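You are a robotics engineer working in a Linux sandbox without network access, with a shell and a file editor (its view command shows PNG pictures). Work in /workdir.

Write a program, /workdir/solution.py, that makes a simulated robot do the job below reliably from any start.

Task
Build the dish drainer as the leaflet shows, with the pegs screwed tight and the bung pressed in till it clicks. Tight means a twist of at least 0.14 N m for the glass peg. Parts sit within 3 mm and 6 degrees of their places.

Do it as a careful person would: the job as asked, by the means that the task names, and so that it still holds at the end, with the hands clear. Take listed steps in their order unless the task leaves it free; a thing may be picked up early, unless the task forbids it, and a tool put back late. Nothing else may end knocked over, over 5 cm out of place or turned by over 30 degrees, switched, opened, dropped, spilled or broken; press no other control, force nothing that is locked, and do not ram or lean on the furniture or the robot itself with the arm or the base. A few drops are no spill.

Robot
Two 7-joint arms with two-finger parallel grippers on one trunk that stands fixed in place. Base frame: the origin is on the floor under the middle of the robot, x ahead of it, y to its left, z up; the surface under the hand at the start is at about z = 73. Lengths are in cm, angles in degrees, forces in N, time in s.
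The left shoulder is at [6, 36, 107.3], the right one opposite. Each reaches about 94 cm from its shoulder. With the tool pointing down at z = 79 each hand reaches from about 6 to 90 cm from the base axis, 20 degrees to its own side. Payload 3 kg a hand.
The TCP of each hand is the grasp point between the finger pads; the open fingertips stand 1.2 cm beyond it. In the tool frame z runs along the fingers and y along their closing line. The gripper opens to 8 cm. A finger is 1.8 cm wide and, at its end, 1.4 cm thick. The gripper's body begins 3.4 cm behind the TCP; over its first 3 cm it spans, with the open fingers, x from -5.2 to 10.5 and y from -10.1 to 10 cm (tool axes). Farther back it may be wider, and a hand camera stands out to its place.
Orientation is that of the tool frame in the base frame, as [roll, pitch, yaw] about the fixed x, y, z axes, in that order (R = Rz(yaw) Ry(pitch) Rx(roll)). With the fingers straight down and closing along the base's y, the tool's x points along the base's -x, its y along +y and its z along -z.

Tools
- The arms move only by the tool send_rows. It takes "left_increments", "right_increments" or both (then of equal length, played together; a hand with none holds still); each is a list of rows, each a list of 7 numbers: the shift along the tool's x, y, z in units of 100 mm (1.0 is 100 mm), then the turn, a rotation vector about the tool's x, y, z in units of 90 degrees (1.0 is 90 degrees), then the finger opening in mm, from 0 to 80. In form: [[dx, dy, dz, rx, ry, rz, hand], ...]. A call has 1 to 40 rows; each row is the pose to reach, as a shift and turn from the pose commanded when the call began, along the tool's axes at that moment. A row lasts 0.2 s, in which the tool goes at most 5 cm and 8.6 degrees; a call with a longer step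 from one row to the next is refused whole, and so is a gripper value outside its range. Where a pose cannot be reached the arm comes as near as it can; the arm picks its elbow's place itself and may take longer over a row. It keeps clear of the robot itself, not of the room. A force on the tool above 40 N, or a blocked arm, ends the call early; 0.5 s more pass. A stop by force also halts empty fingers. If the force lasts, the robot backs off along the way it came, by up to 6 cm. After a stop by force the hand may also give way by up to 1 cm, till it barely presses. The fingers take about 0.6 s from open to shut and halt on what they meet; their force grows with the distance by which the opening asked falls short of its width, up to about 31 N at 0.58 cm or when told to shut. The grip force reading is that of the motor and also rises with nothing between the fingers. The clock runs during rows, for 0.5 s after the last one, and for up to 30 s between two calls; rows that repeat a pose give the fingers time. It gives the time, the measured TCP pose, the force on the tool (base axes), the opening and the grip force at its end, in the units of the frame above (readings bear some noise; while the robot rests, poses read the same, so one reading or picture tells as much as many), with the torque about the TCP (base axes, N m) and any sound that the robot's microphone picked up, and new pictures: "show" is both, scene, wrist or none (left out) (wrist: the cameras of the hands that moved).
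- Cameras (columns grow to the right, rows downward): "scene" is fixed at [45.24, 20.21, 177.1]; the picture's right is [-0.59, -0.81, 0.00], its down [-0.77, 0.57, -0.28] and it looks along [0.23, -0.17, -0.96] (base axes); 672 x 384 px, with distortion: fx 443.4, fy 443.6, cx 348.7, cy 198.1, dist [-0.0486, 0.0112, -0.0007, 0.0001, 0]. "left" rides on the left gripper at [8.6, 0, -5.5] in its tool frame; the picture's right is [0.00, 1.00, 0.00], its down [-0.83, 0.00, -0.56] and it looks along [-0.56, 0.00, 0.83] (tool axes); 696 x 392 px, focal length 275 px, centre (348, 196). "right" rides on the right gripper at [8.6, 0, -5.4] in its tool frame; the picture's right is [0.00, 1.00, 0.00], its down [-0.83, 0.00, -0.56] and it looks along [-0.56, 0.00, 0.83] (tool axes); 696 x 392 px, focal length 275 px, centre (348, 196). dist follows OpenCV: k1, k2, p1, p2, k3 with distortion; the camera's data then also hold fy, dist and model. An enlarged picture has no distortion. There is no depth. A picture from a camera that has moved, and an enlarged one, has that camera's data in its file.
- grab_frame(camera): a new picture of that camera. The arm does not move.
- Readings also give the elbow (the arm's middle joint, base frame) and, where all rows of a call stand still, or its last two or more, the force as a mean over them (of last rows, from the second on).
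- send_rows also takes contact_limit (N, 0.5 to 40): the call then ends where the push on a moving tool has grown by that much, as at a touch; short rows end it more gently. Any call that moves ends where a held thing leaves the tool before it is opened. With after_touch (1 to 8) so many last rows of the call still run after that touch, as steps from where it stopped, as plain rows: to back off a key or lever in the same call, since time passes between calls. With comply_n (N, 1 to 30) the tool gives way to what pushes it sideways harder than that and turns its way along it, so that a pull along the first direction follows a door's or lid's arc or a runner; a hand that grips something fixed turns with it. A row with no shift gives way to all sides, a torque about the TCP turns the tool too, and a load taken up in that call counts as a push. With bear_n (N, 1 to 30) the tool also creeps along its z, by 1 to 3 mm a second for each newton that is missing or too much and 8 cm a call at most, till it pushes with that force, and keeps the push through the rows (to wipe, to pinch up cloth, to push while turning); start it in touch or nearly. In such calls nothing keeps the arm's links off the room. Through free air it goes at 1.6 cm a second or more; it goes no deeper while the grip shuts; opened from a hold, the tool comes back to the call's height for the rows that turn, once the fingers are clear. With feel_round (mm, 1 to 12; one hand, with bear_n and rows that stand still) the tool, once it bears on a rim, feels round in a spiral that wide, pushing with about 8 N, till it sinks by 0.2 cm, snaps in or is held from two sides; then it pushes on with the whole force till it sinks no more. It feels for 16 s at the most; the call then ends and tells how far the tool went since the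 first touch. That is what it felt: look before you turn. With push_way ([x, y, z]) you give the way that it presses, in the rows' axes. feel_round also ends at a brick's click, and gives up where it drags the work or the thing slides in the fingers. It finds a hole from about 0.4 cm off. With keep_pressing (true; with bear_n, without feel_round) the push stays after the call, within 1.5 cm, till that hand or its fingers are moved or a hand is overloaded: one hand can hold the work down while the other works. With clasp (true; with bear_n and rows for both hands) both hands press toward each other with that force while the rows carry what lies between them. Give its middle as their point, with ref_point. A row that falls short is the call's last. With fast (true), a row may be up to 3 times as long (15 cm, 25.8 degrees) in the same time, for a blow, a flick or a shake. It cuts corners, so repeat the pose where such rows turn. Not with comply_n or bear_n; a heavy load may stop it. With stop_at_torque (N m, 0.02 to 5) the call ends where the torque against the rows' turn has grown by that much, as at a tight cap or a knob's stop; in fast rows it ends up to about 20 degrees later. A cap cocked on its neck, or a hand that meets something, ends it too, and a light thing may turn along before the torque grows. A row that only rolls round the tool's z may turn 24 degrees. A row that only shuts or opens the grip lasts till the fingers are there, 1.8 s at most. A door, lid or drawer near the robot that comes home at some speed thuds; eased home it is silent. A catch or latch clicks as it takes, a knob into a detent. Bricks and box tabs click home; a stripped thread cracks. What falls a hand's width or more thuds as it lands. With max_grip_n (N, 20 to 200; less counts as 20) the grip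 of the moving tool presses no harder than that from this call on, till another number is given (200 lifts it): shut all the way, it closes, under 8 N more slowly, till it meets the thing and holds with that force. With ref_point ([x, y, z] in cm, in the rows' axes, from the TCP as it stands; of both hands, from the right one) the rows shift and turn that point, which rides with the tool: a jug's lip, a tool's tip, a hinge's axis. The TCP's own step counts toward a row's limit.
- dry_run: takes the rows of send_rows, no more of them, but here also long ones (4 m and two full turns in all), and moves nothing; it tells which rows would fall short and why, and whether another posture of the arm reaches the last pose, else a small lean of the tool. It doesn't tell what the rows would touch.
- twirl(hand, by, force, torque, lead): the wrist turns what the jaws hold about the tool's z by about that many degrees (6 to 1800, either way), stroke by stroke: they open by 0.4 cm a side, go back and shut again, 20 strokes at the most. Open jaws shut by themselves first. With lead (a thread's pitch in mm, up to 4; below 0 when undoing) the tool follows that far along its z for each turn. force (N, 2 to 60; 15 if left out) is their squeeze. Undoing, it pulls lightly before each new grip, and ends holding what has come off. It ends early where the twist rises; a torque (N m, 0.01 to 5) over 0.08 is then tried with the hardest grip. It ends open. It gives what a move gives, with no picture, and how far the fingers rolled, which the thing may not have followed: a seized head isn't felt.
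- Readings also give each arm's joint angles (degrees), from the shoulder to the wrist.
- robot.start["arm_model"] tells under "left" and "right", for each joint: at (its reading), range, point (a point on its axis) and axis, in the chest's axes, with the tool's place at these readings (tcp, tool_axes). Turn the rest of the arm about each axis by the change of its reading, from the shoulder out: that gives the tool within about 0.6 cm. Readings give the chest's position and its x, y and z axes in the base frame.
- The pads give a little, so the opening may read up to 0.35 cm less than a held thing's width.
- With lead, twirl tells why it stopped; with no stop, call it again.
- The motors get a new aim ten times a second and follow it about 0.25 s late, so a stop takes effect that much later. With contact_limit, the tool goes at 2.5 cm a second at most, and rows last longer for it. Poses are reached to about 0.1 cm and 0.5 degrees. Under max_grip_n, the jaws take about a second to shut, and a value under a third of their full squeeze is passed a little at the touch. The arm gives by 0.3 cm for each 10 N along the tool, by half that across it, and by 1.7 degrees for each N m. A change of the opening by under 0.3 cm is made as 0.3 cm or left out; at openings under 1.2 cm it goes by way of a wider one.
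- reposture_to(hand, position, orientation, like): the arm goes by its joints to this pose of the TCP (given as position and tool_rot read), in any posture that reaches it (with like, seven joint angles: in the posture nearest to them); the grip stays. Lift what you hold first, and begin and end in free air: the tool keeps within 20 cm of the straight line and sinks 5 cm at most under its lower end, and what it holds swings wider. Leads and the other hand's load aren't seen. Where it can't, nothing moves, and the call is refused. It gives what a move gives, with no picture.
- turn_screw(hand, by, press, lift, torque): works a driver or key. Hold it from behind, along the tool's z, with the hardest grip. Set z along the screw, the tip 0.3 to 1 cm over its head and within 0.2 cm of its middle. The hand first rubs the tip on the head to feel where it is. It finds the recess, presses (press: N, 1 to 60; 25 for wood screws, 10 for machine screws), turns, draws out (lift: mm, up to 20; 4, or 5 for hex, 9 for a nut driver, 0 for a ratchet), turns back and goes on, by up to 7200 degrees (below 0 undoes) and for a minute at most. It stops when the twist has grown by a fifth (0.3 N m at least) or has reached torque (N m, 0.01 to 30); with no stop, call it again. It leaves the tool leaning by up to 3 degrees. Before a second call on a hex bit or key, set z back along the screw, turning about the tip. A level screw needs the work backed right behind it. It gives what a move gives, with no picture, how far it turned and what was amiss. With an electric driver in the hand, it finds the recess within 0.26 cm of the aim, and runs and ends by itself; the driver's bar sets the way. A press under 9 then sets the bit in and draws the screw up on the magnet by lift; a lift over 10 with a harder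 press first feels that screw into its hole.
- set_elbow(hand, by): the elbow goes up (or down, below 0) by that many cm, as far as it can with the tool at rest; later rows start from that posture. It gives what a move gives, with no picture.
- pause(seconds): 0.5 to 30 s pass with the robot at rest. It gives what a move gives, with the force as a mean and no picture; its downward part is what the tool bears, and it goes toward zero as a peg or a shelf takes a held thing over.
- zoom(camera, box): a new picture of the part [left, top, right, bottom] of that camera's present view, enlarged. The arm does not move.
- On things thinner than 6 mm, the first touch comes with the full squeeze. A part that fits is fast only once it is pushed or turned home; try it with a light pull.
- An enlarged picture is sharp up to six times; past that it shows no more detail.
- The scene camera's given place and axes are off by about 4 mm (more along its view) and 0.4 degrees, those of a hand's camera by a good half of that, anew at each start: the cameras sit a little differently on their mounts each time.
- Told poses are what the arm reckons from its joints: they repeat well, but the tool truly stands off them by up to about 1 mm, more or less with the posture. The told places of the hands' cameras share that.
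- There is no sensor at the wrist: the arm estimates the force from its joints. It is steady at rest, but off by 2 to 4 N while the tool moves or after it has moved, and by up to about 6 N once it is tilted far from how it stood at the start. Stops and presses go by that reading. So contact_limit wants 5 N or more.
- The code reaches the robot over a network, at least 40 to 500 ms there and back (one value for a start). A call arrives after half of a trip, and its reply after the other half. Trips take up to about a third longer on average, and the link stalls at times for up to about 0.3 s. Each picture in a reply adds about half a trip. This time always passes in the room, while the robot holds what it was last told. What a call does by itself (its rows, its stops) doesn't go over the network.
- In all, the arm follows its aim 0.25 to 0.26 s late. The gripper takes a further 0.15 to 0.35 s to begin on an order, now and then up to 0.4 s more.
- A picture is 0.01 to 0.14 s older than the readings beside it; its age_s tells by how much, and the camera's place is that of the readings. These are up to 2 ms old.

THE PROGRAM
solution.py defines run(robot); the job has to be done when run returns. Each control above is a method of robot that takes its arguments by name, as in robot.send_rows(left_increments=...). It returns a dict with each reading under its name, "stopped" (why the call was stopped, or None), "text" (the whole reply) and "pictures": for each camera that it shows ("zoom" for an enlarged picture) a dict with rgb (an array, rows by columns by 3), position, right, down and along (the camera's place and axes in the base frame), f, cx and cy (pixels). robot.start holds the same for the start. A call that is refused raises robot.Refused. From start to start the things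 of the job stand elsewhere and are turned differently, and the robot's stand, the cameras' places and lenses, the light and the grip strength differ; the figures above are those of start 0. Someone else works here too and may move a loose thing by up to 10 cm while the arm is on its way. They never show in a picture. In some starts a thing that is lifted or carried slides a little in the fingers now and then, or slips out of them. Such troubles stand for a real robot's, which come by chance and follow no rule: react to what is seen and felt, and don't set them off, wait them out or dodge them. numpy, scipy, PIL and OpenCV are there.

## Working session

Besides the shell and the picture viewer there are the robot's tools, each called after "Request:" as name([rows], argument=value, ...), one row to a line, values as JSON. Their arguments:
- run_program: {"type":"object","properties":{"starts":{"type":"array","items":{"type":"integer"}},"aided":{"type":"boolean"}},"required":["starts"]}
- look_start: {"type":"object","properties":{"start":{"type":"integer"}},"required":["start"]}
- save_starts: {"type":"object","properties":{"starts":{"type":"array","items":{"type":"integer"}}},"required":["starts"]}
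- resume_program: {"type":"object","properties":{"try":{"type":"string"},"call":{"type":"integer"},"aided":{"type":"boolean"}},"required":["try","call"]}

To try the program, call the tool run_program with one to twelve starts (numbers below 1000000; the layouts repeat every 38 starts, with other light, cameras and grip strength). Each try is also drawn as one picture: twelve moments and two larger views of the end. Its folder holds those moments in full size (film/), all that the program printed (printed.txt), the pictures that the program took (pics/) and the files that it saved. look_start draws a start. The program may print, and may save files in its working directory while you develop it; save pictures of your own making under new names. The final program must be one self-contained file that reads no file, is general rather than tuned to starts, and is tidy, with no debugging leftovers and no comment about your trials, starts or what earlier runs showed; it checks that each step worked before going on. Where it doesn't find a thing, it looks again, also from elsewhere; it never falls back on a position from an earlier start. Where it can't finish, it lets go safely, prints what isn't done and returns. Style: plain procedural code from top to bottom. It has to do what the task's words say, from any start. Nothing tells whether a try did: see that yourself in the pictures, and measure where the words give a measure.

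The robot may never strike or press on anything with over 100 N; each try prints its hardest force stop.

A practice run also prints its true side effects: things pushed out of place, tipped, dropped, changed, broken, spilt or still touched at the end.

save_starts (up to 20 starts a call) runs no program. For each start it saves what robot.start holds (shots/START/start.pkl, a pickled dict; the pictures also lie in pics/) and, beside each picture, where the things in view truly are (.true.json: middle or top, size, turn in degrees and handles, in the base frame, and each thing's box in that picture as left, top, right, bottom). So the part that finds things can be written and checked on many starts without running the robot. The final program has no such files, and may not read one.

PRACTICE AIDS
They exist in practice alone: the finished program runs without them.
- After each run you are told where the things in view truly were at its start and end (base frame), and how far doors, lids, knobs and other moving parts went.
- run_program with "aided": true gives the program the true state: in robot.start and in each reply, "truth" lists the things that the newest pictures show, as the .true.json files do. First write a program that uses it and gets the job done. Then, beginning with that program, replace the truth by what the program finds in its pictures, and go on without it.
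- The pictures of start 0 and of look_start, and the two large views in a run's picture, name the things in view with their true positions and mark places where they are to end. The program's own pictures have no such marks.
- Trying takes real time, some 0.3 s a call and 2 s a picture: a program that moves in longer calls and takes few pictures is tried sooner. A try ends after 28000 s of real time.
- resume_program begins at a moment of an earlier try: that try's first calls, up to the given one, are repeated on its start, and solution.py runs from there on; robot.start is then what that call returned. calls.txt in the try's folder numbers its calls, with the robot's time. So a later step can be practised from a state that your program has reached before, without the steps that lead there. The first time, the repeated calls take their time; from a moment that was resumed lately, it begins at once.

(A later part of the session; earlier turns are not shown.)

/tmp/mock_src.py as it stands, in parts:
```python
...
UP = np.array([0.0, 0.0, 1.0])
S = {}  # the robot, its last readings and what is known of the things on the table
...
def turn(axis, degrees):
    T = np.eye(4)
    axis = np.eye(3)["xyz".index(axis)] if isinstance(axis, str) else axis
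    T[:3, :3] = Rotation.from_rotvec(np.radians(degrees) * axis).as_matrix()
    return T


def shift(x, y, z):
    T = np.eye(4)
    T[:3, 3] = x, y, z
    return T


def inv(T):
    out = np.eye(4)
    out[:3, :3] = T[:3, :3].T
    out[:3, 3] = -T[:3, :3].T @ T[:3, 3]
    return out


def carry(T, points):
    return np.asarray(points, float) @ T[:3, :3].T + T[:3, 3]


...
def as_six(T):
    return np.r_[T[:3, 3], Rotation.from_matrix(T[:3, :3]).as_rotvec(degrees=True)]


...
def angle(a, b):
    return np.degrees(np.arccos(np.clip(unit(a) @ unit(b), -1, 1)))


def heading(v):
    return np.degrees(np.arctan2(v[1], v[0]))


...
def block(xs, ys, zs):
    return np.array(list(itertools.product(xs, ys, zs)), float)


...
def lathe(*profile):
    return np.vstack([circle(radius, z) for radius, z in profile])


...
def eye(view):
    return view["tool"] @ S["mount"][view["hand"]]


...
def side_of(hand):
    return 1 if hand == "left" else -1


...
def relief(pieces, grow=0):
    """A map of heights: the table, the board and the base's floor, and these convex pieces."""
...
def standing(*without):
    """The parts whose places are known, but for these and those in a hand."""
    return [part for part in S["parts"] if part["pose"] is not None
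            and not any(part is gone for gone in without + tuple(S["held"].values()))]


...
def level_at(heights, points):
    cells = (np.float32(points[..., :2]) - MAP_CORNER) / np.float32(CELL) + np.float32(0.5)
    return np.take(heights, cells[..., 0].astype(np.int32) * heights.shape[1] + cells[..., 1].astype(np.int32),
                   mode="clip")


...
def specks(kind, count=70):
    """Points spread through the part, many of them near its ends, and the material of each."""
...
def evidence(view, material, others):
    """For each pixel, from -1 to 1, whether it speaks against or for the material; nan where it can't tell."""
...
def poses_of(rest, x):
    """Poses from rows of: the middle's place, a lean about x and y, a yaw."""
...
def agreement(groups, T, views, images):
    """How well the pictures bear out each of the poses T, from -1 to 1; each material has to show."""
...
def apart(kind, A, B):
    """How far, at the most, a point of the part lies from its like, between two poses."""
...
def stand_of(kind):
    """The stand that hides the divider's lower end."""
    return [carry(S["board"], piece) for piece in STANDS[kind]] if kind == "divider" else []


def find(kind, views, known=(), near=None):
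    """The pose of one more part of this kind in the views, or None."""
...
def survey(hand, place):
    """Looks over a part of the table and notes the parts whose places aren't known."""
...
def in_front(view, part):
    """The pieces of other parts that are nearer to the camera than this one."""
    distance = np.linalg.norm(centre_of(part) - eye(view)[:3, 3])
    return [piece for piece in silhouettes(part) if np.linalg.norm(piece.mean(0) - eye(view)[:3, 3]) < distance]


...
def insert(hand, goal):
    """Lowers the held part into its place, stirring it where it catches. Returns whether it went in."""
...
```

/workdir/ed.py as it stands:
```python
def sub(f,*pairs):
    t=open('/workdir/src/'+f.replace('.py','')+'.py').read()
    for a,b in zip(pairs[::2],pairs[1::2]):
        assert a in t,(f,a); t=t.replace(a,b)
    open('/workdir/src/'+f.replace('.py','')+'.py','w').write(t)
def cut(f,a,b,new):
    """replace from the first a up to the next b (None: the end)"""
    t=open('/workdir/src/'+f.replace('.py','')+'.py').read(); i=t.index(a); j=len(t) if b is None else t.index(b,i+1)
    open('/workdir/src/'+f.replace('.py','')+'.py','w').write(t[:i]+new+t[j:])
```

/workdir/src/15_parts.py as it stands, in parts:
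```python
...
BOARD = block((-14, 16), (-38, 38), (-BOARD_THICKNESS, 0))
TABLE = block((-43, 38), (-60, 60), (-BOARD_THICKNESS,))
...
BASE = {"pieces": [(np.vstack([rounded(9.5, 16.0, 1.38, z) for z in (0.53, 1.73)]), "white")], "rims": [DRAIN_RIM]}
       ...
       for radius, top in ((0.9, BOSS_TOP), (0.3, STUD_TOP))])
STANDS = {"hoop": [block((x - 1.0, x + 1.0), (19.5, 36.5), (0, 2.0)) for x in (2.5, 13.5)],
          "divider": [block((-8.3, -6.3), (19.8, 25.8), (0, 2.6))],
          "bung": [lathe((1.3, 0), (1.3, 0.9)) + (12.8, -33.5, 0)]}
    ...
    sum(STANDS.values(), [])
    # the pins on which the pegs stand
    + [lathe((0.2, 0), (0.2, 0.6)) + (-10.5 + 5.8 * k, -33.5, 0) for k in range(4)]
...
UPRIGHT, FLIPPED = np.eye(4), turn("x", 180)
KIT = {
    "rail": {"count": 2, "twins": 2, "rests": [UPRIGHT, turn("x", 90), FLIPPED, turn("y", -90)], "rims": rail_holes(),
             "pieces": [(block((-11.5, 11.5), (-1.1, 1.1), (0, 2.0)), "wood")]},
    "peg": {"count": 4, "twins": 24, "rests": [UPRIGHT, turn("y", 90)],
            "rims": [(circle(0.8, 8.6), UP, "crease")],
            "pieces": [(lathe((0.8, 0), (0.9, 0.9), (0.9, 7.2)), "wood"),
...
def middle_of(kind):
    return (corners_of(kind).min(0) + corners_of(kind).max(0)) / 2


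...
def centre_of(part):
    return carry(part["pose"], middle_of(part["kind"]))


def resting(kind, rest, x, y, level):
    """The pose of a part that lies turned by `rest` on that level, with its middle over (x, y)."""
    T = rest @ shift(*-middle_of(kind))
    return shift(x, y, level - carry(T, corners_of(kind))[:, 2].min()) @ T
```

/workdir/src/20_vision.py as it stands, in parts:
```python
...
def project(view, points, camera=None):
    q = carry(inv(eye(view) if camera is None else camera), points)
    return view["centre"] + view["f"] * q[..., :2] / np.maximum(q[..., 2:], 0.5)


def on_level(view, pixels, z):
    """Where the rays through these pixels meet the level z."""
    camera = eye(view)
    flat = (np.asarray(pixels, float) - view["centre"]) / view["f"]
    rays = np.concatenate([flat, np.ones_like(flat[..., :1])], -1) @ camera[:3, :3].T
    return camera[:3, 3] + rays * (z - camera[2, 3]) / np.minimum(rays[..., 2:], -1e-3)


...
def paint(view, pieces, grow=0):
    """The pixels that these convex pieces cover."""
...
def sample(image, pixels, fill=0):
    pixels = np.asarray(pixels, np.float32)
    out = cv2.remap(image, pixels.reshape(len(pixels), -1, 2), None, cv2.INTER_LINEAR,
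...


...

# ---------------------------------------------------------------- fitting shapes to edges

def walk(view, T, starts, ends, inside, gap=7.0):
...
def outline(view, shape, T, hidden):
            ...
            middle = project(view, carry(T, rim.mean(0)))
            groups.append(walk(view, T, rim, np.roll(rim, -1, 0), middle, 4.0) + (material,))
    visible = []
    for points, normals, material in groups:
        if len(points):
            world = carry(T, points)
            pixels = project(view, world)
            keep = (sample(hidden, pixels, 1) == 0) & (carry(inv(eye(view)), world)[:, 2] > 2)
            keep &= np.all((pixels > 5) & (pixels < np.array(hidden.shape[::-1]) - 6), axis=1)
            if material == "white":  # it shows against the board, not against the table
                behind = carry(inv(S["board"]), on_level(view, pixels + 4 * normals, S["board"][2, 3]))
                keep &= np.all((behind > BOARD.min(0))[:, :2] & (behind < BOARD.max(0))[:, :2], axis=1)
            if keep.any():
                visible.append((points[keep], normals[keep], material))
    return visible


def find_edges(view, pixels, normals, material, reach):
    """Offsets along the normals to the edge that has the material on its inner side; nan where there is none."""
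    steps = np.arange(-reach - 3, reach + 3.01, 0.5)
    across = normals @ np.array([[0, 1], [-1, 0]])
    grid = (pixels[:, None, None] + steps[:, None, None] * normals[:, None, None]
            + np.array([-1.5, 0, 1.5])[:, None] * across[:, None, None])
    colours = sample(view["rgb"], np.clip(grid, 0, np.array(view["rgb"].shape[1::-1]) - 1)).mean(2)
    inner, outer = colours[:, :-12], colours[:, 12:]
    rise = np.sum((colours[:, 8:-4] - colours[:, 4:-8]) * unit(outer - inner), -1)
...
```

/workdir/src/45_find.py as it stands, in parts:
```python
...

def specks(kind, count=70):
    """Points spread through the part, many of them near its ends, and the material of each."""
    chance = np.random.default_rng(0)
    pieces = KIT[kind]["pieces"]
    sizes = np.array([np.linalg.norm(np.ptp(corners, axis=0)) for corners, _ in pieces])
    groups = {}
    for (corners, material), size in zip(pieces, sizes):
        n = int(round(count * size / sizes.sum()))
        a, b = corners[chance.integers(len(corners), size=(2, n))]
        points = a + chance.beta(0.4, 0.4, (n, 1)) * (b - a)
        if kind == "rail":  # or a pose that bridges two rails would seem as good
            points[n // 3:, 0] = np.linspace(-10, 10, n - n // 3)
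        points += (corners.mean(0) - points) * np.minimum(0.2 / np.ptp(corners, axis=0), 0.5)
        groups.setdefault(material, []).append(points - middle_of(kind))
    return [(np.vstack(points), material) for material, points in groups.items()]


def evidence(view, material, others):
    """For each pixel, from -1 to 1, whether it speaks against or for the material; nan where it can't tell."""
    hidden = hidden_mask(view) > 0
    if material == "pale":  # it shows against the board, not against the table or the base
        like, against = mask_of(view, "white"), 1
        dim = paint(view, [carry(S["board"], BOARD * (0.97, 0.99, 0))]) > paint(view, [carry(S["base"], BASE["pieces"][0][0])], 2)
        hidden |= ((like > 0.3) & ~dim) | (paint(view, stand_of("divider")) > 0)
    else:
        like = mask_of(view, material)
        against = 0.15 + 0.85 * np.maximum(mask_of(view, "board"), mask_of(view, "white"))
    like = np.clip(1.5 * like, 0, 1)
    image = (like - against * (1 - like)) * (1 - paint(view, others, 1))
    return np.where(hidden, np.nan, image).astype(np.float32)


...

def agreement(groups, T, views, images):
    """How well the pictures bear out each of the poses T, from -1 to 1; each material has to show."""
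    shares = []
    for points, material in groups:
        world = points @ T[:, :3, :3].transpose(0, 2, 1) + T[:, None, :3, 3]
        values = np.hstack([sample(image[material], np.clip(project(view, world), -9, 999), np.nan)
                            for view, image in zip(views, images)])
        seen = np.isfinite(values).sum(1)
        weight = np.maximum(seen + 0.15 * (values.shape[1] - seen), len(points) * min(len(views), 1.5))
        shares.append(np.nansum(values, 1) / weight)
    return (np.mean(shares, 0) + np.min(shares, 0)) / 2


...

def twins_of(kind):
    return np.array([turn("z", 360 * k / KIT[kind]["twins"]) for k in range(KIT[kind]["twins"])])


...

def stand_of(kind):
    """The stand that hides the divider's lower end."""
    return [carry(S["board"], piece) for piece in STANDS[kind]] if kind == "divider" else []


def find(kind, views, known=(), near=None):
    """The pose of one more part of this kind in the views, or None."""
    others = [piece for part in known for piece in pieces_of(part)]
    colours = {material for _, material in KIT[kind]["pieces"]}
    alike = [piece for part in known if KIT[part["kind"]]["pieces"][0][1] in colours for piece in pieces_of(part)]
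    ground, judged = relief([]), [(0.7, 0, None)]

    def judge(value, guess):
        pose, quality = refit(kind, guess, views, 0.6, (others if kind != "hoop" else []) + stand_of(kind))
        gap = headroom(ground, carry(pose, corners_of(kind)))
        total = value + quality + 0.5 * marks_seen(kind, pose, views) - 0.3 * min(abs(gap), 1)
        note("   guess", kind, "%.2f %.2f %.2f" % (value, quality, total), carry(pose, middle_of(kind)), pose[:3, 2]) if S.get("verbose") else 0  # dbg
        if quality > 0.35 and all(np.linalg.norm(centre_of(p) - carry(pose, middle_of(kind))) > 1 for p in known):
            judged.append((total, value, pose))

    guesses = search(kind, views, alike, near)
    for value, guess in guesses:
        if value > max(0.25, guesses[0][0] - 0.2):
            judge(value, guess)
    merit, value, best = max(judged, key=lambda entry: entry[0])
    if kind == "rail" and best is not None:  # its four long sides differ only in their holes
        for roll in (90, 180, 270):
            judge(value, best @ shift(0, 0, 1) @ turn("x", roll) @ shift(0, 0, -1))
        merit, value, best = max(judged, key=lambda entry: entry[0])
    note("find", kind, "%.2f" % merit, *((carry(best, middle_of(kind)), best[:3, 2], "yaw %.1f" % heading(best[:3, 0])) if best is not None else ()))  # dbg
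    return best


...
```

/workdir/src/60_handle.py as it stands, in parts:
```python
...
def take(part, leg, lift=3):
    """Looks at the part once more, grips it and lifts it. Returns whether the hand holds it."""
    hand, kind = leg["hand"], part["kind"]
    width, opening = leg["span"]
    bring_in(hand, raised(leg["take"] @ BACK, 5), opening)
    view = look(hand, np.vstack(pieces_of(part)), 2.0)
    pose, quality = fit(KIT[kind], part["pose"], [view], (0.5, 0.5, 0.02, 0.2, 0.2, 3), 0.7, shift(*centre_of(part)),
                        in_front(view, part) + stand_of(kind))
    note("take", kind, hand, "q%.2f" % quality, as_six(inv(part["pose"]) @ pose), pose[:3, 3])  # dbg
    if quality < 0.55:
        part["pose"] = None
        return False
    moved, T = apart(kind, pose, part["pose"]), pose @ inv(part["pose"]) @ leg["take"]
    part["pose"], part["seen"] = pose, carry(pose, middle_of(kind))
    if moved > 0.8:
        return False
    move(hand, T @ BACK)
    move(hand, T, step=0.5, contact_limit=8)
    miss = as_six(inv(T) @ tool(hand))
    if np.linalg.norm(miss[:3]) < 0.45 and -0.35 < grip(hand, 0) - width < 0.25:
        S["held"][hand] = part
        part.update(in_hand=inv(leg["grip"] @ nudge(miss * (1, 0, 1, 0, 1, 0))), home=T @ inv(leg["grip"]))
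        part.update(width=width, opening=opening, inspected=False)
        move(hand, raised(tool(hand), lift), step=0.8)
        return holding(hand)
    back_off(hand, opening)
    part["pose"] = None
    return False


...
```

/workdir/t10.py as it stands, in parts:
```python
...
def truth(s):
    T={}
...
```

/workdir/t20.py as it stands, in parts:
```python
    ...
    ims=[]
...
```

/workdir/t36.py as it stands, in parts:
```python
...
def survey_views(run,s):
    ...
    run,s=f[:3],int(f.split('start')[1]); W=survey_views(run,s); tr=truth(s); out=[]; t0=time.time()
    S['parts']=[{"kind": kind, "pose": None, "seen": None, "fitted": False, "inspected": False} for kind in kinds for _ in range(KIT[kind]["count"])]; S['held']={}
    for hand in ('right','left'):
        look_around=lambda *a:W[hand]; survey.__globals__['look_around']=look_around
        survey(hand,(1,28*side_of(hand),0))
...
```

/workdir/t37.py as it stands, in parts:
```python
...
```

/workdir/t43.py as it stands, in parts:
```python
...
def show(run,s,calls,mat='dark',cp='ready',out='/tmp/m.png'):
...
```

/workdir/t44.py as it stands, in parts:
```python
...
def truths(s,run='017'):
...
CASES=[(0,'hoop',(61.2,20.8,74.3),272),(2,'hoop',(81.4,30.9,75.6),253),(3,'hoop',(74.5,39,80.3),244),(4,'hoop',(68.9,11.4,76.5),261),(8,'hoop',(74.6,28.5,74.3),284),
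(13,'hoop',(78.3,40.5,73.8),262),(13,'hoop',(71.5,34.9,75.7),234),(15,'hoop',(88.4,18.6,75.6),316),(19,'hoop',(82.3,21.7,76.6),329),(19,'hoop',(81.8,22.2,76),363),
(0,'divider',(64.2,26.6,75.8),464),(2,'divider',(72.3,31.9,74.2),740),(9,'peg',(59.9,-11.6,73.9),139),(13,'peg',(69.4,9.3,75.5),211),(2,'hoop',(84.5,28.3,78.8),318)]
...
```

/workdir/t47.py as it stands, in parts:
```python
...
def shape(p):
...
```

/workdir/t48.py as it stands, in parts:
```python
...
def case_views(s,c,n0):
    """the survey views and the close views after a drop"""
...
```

View /tmp/m.png

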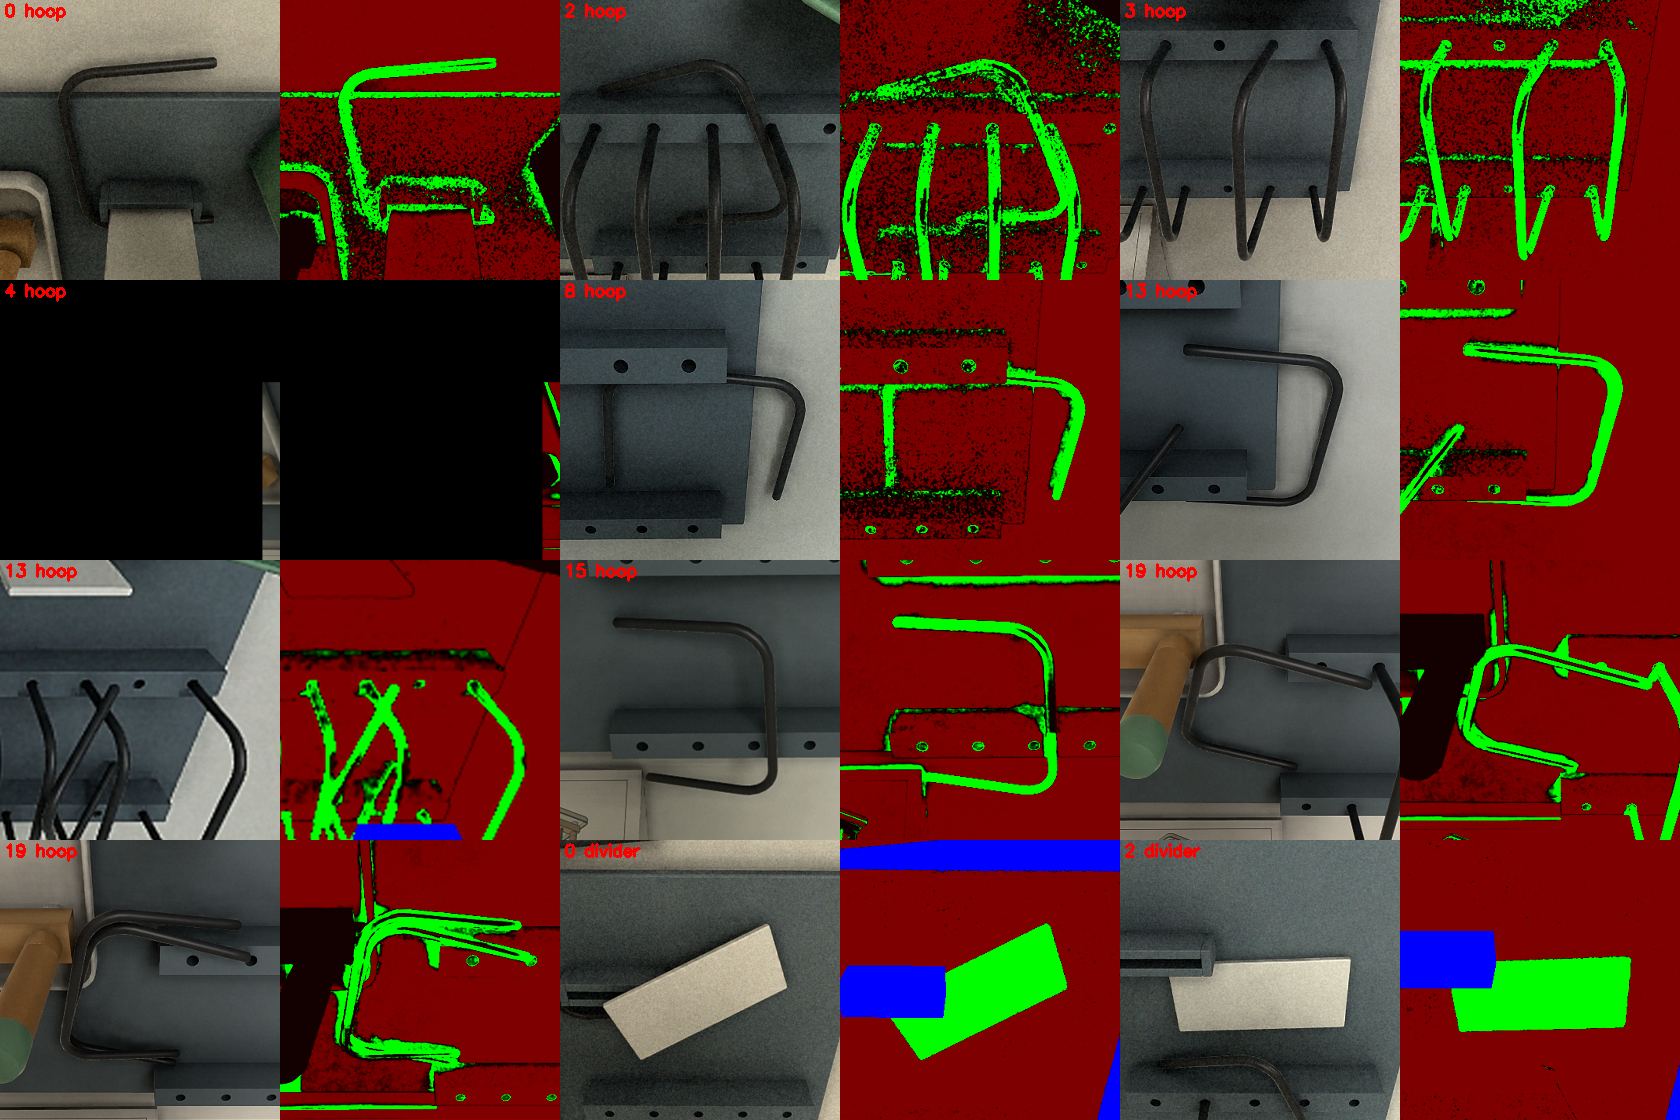

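```bash
cd /workdir && cp -r src /tmp/src_before_search && python3 - <<'E'
import sys; sys.path.insert(0,'/workdir')
from ed import *
cut('15_parts','STANDS = {','    # the pins on which','''STANDS = [block((x - 1.0, x + 1.0), (19.5, 36.5), (0, 2.0)) for x in (2.5, 13.5)] + [
    block((-8.3, -6.3), (19.8, 25.8), (0, 2.6))]
SLOTS = {"hoop": [shift(8, 21.6 + 3.2 * k, 0.5) for k in range(5)], "divider": [shift(-7.3, 22.8, 0) @ turn("z", 90)]}
ON_BOARD = (
    STANDS + [lathe((1.3, 0), (1.3, 0.9)) + (12.8, -33.5, 0)]
''')
sub('20_vision','''# ---------------------------------------------------------------- fitting shapes to edges
''','''def behind_stand(view, points):
    """Whether the line of sight to each point meets one of the stands on the board."""
    camera = np.float32(carry(inv(S["board"]), eye(view)[:3, 3]))
    rays = np.moveaxis(np.float32(carry(inv(S["board"]), points)) - camera, -1, 0)
    hidden = False
    for stand in STANDS:
        a, b = ([side / ray for side, ray in zip(corner - camera, rays)] for corner in np.float32(stand[[0, -1]]))
        hidden |= np.minimum(a, b).max(0) < np.minimum(np.maximum(a, b).min(0), 1)
    return hidden


# ---------------------------------------------------------------- fitting shapes to edges
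''','''            keep &= np.all((pixels > 5) & (pixels < np.array(hidden.shape[::-1]) - 6), axis=1)
''','''            keep &= np.all((pixels > 5) & (pixels < np.array(hidden.shape[::-1]) - 6), axis=1)
            keep &= ~behind_stand(view, world)
''')
sub('60_handle','in_front(view, part) + stand_of(kind))','in_front(view, part))')
cut('45_find','def specks','def evidence','''def specks(kind, count=70):
    """Points spread through the part, many of them near its ends, in groups of one material that each must show."""
    chance = np.random.default_rng(0)
    pieces = KIT[kind]["pieces"]
    sizes = np.array([np.linalg.norm(np.ptp(corners, axis=0)) for corners, _ in pieces])
    groups = {}
    for (corners, material), size in zip(pieces, sizes):
        n = int(round(count * size / sizes.sum()))
        a, b = corners[chance.integers(len(corners), size=(2, n))]
        points = a + chance.beta(0.4, 0.4, (n, 1)) * (b - a)
        if kind == "rail":  # or a pose that bridges two rails would seem as good
            points[n // 3:, 0] = np.linspace(-10, 10, n - n // 3)
        points += (corners.mean(0) - points) * np.minimum(0.2 / np.ptp(corners, axis=0), 0.5)
        if kind == "hoop":
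            a, b = corners.reshape(2, -1, 3).mean(1)
            points = a + (np.arange(n)[:, None] + 0.5) / n * (b - a)
        limb = int(corners[:, 0].mean() / 5)
        groups.setdefault((material, limb), []).append(points - middle_of(kind))
    return [(np.vstack(points), material) for (material, _), points in groups.items()]


''')
sub('45_find','''        dim = paint(view, [carry(S["board"], BOARD * (0.97, 0.99, 0))]) > paint(view, [carry(S["base"], BASE["pieces"][0][0])], 2)
        hidden |= ((like > 0.3) & ~dim) | (paint(view, stand_of("divider")) > 0)
''','''        board, base = carry(S["board"], BOARD * (0.97, 0.99, 0)), carry(S["base"], BASE["pieces"][0][0])
        hidden |= (like > 0.3) & (paint(view, [board]) <= paint(view, [base], 2))
''')
cut('45_find','def agreement','def twins_of','''def agreement(groups, T, views, images, stands=True):
    """How well the pictures bear out each of the poses T, from -1 to 1."""
    shares = []
    for points, material in groups:
        world = points @ T[:, :3, :3].transpose(0, 2, 1) + T[:, None, :3, 3]
        values = np.hstack([sample(image[material], np.clip(project(view, world), -9, 999), np.nan)
                            for view, image in zip(views, images)])
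        if stands:
            values[np.hstack([behind_stand(view, world) for view in views])] = np.nan
        seen = np.isfinite(values).sum(1)
        weight = np.maximum(seen + 0.15 * (values.shape[1] - seen), len(points) * min(len(views), 1.5))
        shares.append(np.nansum(values, 1) / weight)
    return (np.mean(shares, 0) + np.min(shares, 0)) / 2


def widened(image, pixels):
    """The evidence spread out, so that a guess which is off by some pixels still finds support."""
    kernel = cv2.getStructuringElement(cv2.MORPH_ELLIPSE, (2 * pixels + 1,) * 2)
    spread = cv2.dilate(cv2.GaussianBlur(np.nan_to_num(image), (0, 0), pixels / 4), kernel)
    return cv2.GaussianBlur(spread, (0, 0), pixels / 2) + 0 * image


def search(kind, views, others, near):
    """Poses, best first, at which the part's colours fill the places where the views would show it.

    They lie within near[2] of the point near[:2]."""
    chance = np.random.default_rng(len(others))
    groups, ground, found = specks(kind), relief([]), []
    images = [{m: evidence(view, m, others) for m in {m for _, m in groups}} for view in views]
    scales = [view["f"] / np.linalg.norm(eye(view)[:3, 3] - (*near[:2], S["board"][2, 3])) for view in views]
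    blurred = [{m: widened(e, int(WIDE * scale) + 1) for m, e in image.items()} for image, scale in zip(images, scales)]
    for rest in KIT[kind]["rests"]:
        height = carry(resting(kind, rest, 0, 0, 0), middle_of(kind))[2]

        def merit(x, maps):
            gap = x[:, 2] - height - level_at(ground, x)
            return (agreement(groups, poses_of(rest, x), views, maps, maps is images and kind in SLOTS)
                    - 0.003 * np.hypot(x[:, 3], x[:, 4]) - 0.03 * np.abs(gap) - np.maximum(-gap - 1, 0))

        def improve(x, maps, steps):
            for size in steps:
                moves = chance.normal(size=(len(x), 24, 6)) * size * np.array([0.6, 0.6, 0.4, 4, 4, 8])
                moves *= chance.random(moves.shape) < 0.6
                moves[:, 0] = 0
                tried = x[:, None] + moves
                x = tried[np.arange(len(x)), merit(tried.reshape(-1, 6), maps).reshape(len(x), -1).argmax(1)]
            return x[np.argsort(-merit(x, maps))]

        guesses = [np.zeros((0, 6))]
        for (view, image), (points, material) in itertools.product(zip(views, images), groups):
            pixels = np.argwhere(np.nan_to_num(image[material]) > 0.6)[:, ::-1]
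            if len(pixels) > 5:
                x = np.zeros((20000, 6))
                x[:, 5] = chance.uniform(-180, 180, len(x))
                x[::3, 5] = heading(S["board"][:3, 0]) + 90 * np.round(x[::3, 5] / 90)
                propped = np.arange(len(x)) % 2
                x[:, 3:5] = propped[:, None] * chance.normal(0, 12, (len(x), 2))
                above = height + propped * chance.uniform(0, 3, len(x))
                arm = np.einsum("nij,nj->ni", poses_of(rest, x)[:, :3, :3], chance.choice(points, len(x)))
                pixels = chance.choice(pixels, len(x))
                for _ in range(2):
                    x[:, :3] = on_level(view, pixels, (level_at(ground, x) + above + arm[:, 2])[:, None]) - arm
                guesses.append(x)
        x = np.vstack(guesses)
        local = carry(inv(S["board"]), x[:, :3])
        x = x[(np.abs(local[:, 1]) < TABLE[:, 1].max()) & ((local[:, 0] < 19) | (np.abs(local[:, 1]) > 22))
              & (np.linalg.norm(x[:, :2] - near[:2], axis=1) < near[2])]
        if len(x):
            x = chance.permutation(x)[:NG]
            x = improve(x[np.argsort(-merit(x, blurred))[:NS]], blurred, (1.5, 1.2, 1, 1, 0.7, 0.5))[:20]
            for slot in SLOTS.get(kind, []) if rest is UPRIGHT else []:
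                guess = as_six(S["board"] @ slot @ shift(*middle_of(kind)))
                if np.linalg.norm(guess[:2] - near[:2]) < near[2]:
                    x = np.vstack([x, guess])
            x = improve(x, images, 0.8 ** np.arange(12))
            chosen = []
            for value, pose in zip(merit(x, images), poses_of(rest, x) @ shift(*-middle_of(kind))):
                if len(chosen) < 3 and all(apart(kind, pose, taken) > 0.8 for _, taken in chosen):
                    chosen.append((value, pose))
            found += chosen
    return sorted(found, key=lambda pair: -pair[0])
WIDE,NG,NS=0.4,20000,100  # dbg


''')
cut('45_find','def stand_of','def find','')
sub('45_find','(others if kind != "hoop" else []) + stand_of(kind))','others if kind != "hoop" else [])','def find(kind, views, known=(), near=None):','def find(kind, views, known, near):')
E
cat > t49.py <<'E'
from t48 import *
def run_cases(which=None,verbose=False):
    for i,(s,k,c,n0) in enumerate(CASES):
        if which and i not in which or i in (3,14): continue
        if s==13 and k=='peg' : continue
        W,ns=case_views(s,c,n0); c=np.array(c); S['logfile']='/tmp/find.log'; S['verbose']=verbose; out=[]
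        for name,VV,near in (('far',W[:3],(c[0]+3,c[1]-5,30)),('close',W[3:],(c[0],c[1],11))):
            if not VV: continue
            open('/tmp/find.log','w').close(); t0=time.time()
            known=[p for p in standing() if np.linalg.norm(centre_of(p)-c)>1]
            T=find(k,VV,known,near); L=open('/tmp/find.log').read().strip().split('\n')
            if verbose: print('\n'.join(l.split(' ',2)[2] for l in L))
            out.append('%s %.0fs %s'%(name,time.time()-t0,L[-1].split()[4]+(' None' if T is None else ' %s t%.0f'%(carry(T,middle_of(k))-c,angle(UP,T[:3,2])))))
        print(i,s,k,' | '.join(out),flush=True)
if __name__=='__main__': run_cases([int(a) for a in sys.argv[1:] if a!='v'],'v' in sys.argv)
E
time python3 t49.py
```

```text
0 0 hoop far 4s 1.24 [-0.01 -0.02 -0.05] t90 | close 4s 1.46 [-0.01  0.04 -0.05] t90
1 2 hoop far 4s 1.23 [-0.13  0.06 -0.08] t72 | close 5s 1.34 [-0.15  0.12 -0.06] t71
2 3 hoop far 6s 1.09 [ 0.05 -0.2   0.01] t14 | close 4s 1.11 [ 0.09 -0.18 -0.05] t13
4 8 hoop far 3s 1.56 [-0.03 -0.05 -0.03] t90 | close 4s 1.62 [ 0.02 -0.01 -0.03] t90
5 13 hoop far 6s 1.76 [ 0.25 -0.02 -0.18] t92 | close 5s 1.84 [ 0.23 -0.03 -0.1 ] t93
6 13 hoop far 2s 0.70 None
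7 15 hoop far 4s 1.44 [-0.08 -0.04  0.04] t70 | close 3s 1.46 [-0.14  0.01  0.19] t71
8 19 hoop far 4s 1.33 [-0.03 -0.01 -0.04] t90 | close 4s 1.38 [-0.05 -0.02  0.07] t90
9 19 hoop far 5s 1.09 [ 0.5   0.14 -0.27] t84 | close 5s 0.88 [ 0.71  0.17 -0.54] t83
10 0 divider far 3s 1.82 [-0.01  0.12 -0.11] t105 | close 3s 0.70 None
11 2 divider far 3s 1.84 [-0.02 -0.1  -0.1 ] t90 | close 3s 1.66 [-0.07 -0.06 -0.1 ] t90
12 9 peg far 2s 1.46 [ 0.05 -0.14  0.01] t90 | close 3s 1.70 [ 0.09 -0.16  0.01] t90<string>:328: RuntimeWarning: divide by zero encountered in divide

real	1m28.666s
user	1m32.193s
sys	0m2.351s
```

```bash
cd /workdir && python3 - <<'E'
import sys; sys.path.insert(0,'/workdir')
from ed import *
sub('20_vision','''points)) - camera, -1, 0)''','''points)) - camera, -1, 0) + 1e-9''')
E
python3 t49.py 6 10 v; python3 - <<'E'
import os; os.chdir('/workdir')
import sys; sys.path.insert(0,'.')
from t44 import *
T=truths(13)
for n in (238,240,242): print(n,[(t['centre'],t['yaw'],t['tilt']) for t in T[n] if 'hoop' in t['name']])
E
```

```text
find hoop 0.70
6 13 hoop far 2s 0.70 None
   guess divider 0.89 0.99 1.82 [64.19 26.72 75.69] [-0.37  0.89 -0.27]
   guess divider 0.79 0.31 1.11 [62.74 29.86 79.17] [0. 0. 1.]
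   guess divider 0.79 0.35 1.14 [63.18 30.48 79.17] [0. 0. 1.]
   guess divider 0.79 0.33 1.11 [63.74 30.08 79.17] [-0.  0.  1.]
   guess divider 0.74 0.31 1.04 [58.83 28.38 74.17] [-0.99 -0.17  0.  ]
   guess divider 0.73 0.31 1.04 [58.82 29.24 74.17] [-1.    0.04 -0.  ]
find divider 1.82 [64.19 26.72 75.69] [-0.37  0.89 -0.27] yaw -160.0
   guess divider 0.77 0.21 0.98 [58.69 28.93 74.17] [-1.    0.01  0.  ]
   guess divider 0.77 0.25 1.02 [63.68 30.15 79.17] [-0. -0.  1.]
   guess divider 0.76 0.26 1.02 [63.36 30.38 79.17] [-0. -0.  1.]
   guess divider 0.75 0.26 1.01 [63.11 30.07 79.17] [-0. -0.  1.]
   guess divider 0.74 0.26 1.00 [59.26 29.05 74.17] [-1.   -0.02 -0.  ]
   guess divider 0.73 0.29 1.02 [58.77 28.37 74.17] [-0.99 -0.16  0.  ]
find divider 0.70
10 0 divider far 2s 1.82 [-0.01  0.12 -0.11] t105 | close 3s 0.70 None
238 [([74.5, 37.9, 78.8], -90.0, 0), ([74.6, 31.7, 79.5], -89.0, 49), ([74.5, 31.6, 78.8], -90.0, 3), ([74.5, 28.2, 78.8], -90.0, 3), ([74.5, 25.1, 78.8], -90.0, 0)]
240 [([74.5, 37.9, 78.8], -90.0, 0), ([74.6, 31.7, 79.5], -89.0, 49), ([74.5, 31.6, 78.8], -90.0, 3), ([74.5, 28.2, 78.8], -90.0, 3), ([74.5, 25.1, 78.8], -90.0, 0)]
242 [([74.5, 37.9, 78.8], -90.0, 0), ([74.6, 31.7, 79.5], -89.0, 49), ([74.5, 31.6, 78.8], -90.0, 3), ([74.5, 28.2, 78.8], -90.0, 3), ([74.5, 25.1, 78.8], -90.0, 0)]
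```

```bash
cd /workdir && python3 - <<'E'
import sys; sys.path.insert(0,'/workdir')
from ed import *
sub('45_find','''            x = improve(x[np.argsort(-merit(x, blurred))[:NS]], blurred, (1.5, 1.2, 1, 1, 0.7, 0.5))[:20]
''','''            x = improve(varied(x[np.argsort(-merit(x, blurred))])[:NS], blurred, (1.5, 1.2, 1, 1, 0.7, 0.5))
            x = varied(x)[:24]
''','''def search(kind''','''def varied(x):
    """The rows of poses without those that are much like an earlier one."""
    return x[np.sort(np.unique(np.round(x[:, [0, 1, 2, 5]] / (1.5, 1.5, 1.5, 20)), axis=0, return_index=True)[1])]


def search(kind''','(values.shape[1] - seen)','(values.shape[1] - seen)','seen + 0.15 * (','seen + 0.25 * (')
sub('../t44','(71.5,34.9,75.7)','(74.6,31.7,79.5)')
E
python3 t49.py > /tmp/a.txt & python3 t36.py all 017_start4 017_start2 016_start13 013_start8 016_start11; wait; cat /tmp/a.txt
```

```text
017_start4 61s 
017_start2 72s peg [ 0.02  0.02 -0.3 ] t0/0; peg [ 0.06  0.03 -0.32] t1/0
016_start13 71s 
013_start8 70s 
016_start11 70s 
0 0 hoop far 4s 1.17 [-0.01 -0.02 -0.05] t90 | close 4s 1.40 [-0.01  0.04 -0.05] t90
1 2 hoop far 4s 1.24 [-0.13  0.05 -0.08] t71 | close 5s 1.30 [-0.15  0.12 -0.06] t71
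2 3 hoop far 4s 1.09 [ 0.05 -0.2   0.01] t14 | close 3s 1.11 [ 0.09 -0.17 -0.06] t13
4 8 hoop far 3s 1.53 [-0.03 -0.05 -0.03] t90 | close 3s 1.59 [ 0.02 -0.01 -0.03] t90
5 13 hoop far 3s 1.72 [ 0.25 -0.02 -0.18] t92 | close 4s 1.84 [ 0.23 -0.03 -0.1 ] t93
6 13 hoop far 4s 1.29 [-0.03  0.2  -0.84] t0
7 15 hoop far 4s 1.44 [-0.08 -0.04  0.05] t70 | close 3s 1.46 [-0.13  0.01  0.19] t71
8 19 hoop far 4s 1.33 [-0.03 -0.01 -0.05] t90 | close 5s 1.38 [-0.05 -0.02  0.07] t90
9 19 hoop far 4s 1.02 [ 0.22  0.34 -0.1 ] t81 | close 7s 0.84 [ 0.7   0.17 -0.55] t83
10 0 divider far 4s 1.33 [ 0.03 -0.05 -0.82] t84 | close 4s 1.81 [ 0.02  0.07 -0.21] t105
11 2 divider far 4s 1.83 [-0.02 -0.1  -0.1 ] t90 | close 4s 1.62 [-0.07 -0.06 -0.1 ] t90
12 9 peg far 3s 1.49 [ 0.04 -0.14  0.01] t90 | close 3s 1.70 [ 0.09 -0.16  0.01] t90
```

```bash
cd /workdir && cat > t50.py <<'E'
"""merits of true and false finds in the survey views: t50.py KINDS RUN_startS..."""
from t36 import *
kinds=sys.argv[1].split(',') if sys.argv[1]!='all' else list(KIT)
for f in sys.argv[2:]:
    run,s=f[:3],int(f.split('start')[1]); W=survey_views(run,s); tr=truth(s); log='/tmp/f%d.log'%os.getpid(); open(log,'w').close(); S['logfile']=log
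    S['parts']=[{"kind": kind, "pose": None, "seen": None, "fitted": False, "inspected": False} for kind in kinds for _ in range(KIT[kind]["count"]+1)]; S['held']={}
    for hand in ('right','left'):
        survey.__globals__['look_around']=lambda *a:W[hand]
        survey(hand,(1,28*side_of(hand),0))
    good={};bad=[]
    for l in open(log):
        l=l.replace('[',' ').replace(']',' ').split()
        if 'find' in l and len(l)>l.index('find')+4:
            l=l[l.index('find'):]; c=np.array(l[3:6],float); ok=any(l[1] in t['name'] and np.linalg.norm(c-t['centre'])<.6 for t in tr)
            if ok: good.setdefault(l[1],[]).append(float(l[2]))
            else: bad.append('%s %s %s'%(l[1],l[2],c-S['board'][:3,3]))
    print(f,' '.join('%s%d:%.2f'%(k[:3],len(v),min(v)) for k,v in good.items()),'| BAD',bad,flush=True)
E
python3 t50.py all 017_start{0,2,3,4,5} > /tmp/a.txt & python3 t50.py all 016_start{6,7,11,14,16}; wait; cat /tmp/a.txt
```

```text
016_start6 rai2:1.89 peg4:1.48 bun1:1.68 hoo5:1.48 hol1:1.96 div1:1.54 | BAD ['rail 1.01 [-3.29 65.73  4.4 ]']
016_start7 rai2:2.01 peg4:1.59 bun1:1.92 hoo5:1.38 hol1:1.98 div1:1.59 | BAD ['rail 0.90 [-3.99 64.73  4.7 ]']
016_start11 rai2:1.98 peg4:1.59 bun1:1.85 hoo5:1.42 hol1:2.09 div1:1.54 | BAD ['rail 0.78 [-5.44 66.94  3.46]']
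016_start14 rai2:1.99 peg4:1.42 bun1:1.85 hoo5:1.49 hol1:1.98 div1:1.55 | BAD ['rail 0.85 [-2.68 66.11  3.93]']
016_start16 rai2:1.95 peg4:1.28 bun1:1.81 hoo5:1.43 hol1:1.98 div1:1.61 | BAD ['rail 0.86 [-7.91 57.3   9.91]']
017_start0 rai2:1.91 peg4:1.50 bun1:1.99 hoo5:1.42 hol1:2.03 div1:1.55 | BAD ['rail 0.85 [-3.23 65.71  4.51]']
017_start2 rai2:2.03 peg4:1.48 bun1:1.73 hoo5:1.35 hol1:1.95 div1:1.65 | BAD ['rail 0.96 [-6.14 65.5   3.92]']
017_start3 rai2:1.99 peg4:1.40 bun1:1.89 hoo5:1.33 hol1:1.94 div1:1.53 | BAD ['divider 0.78 [ 21.7  -23.79  -0.8 ]', 'rail 0.72 [-4.23 63.57  6.54]']
017_start4 rai2:1.93 peg4:1.40 bun1:1.68 hoo5:1.39 hol1:1.38 div1:1.53 | BAD ['rail 0.79 [-2.6  64.06  4.66]']
017_start5 rai2:1.96 peg4:1.54 bun1:1.66 hoo5:1.44 hol1:1.95 div1:1.54 | BAD ['rail 0.81 [-2.78 65.66  3.04]']
```

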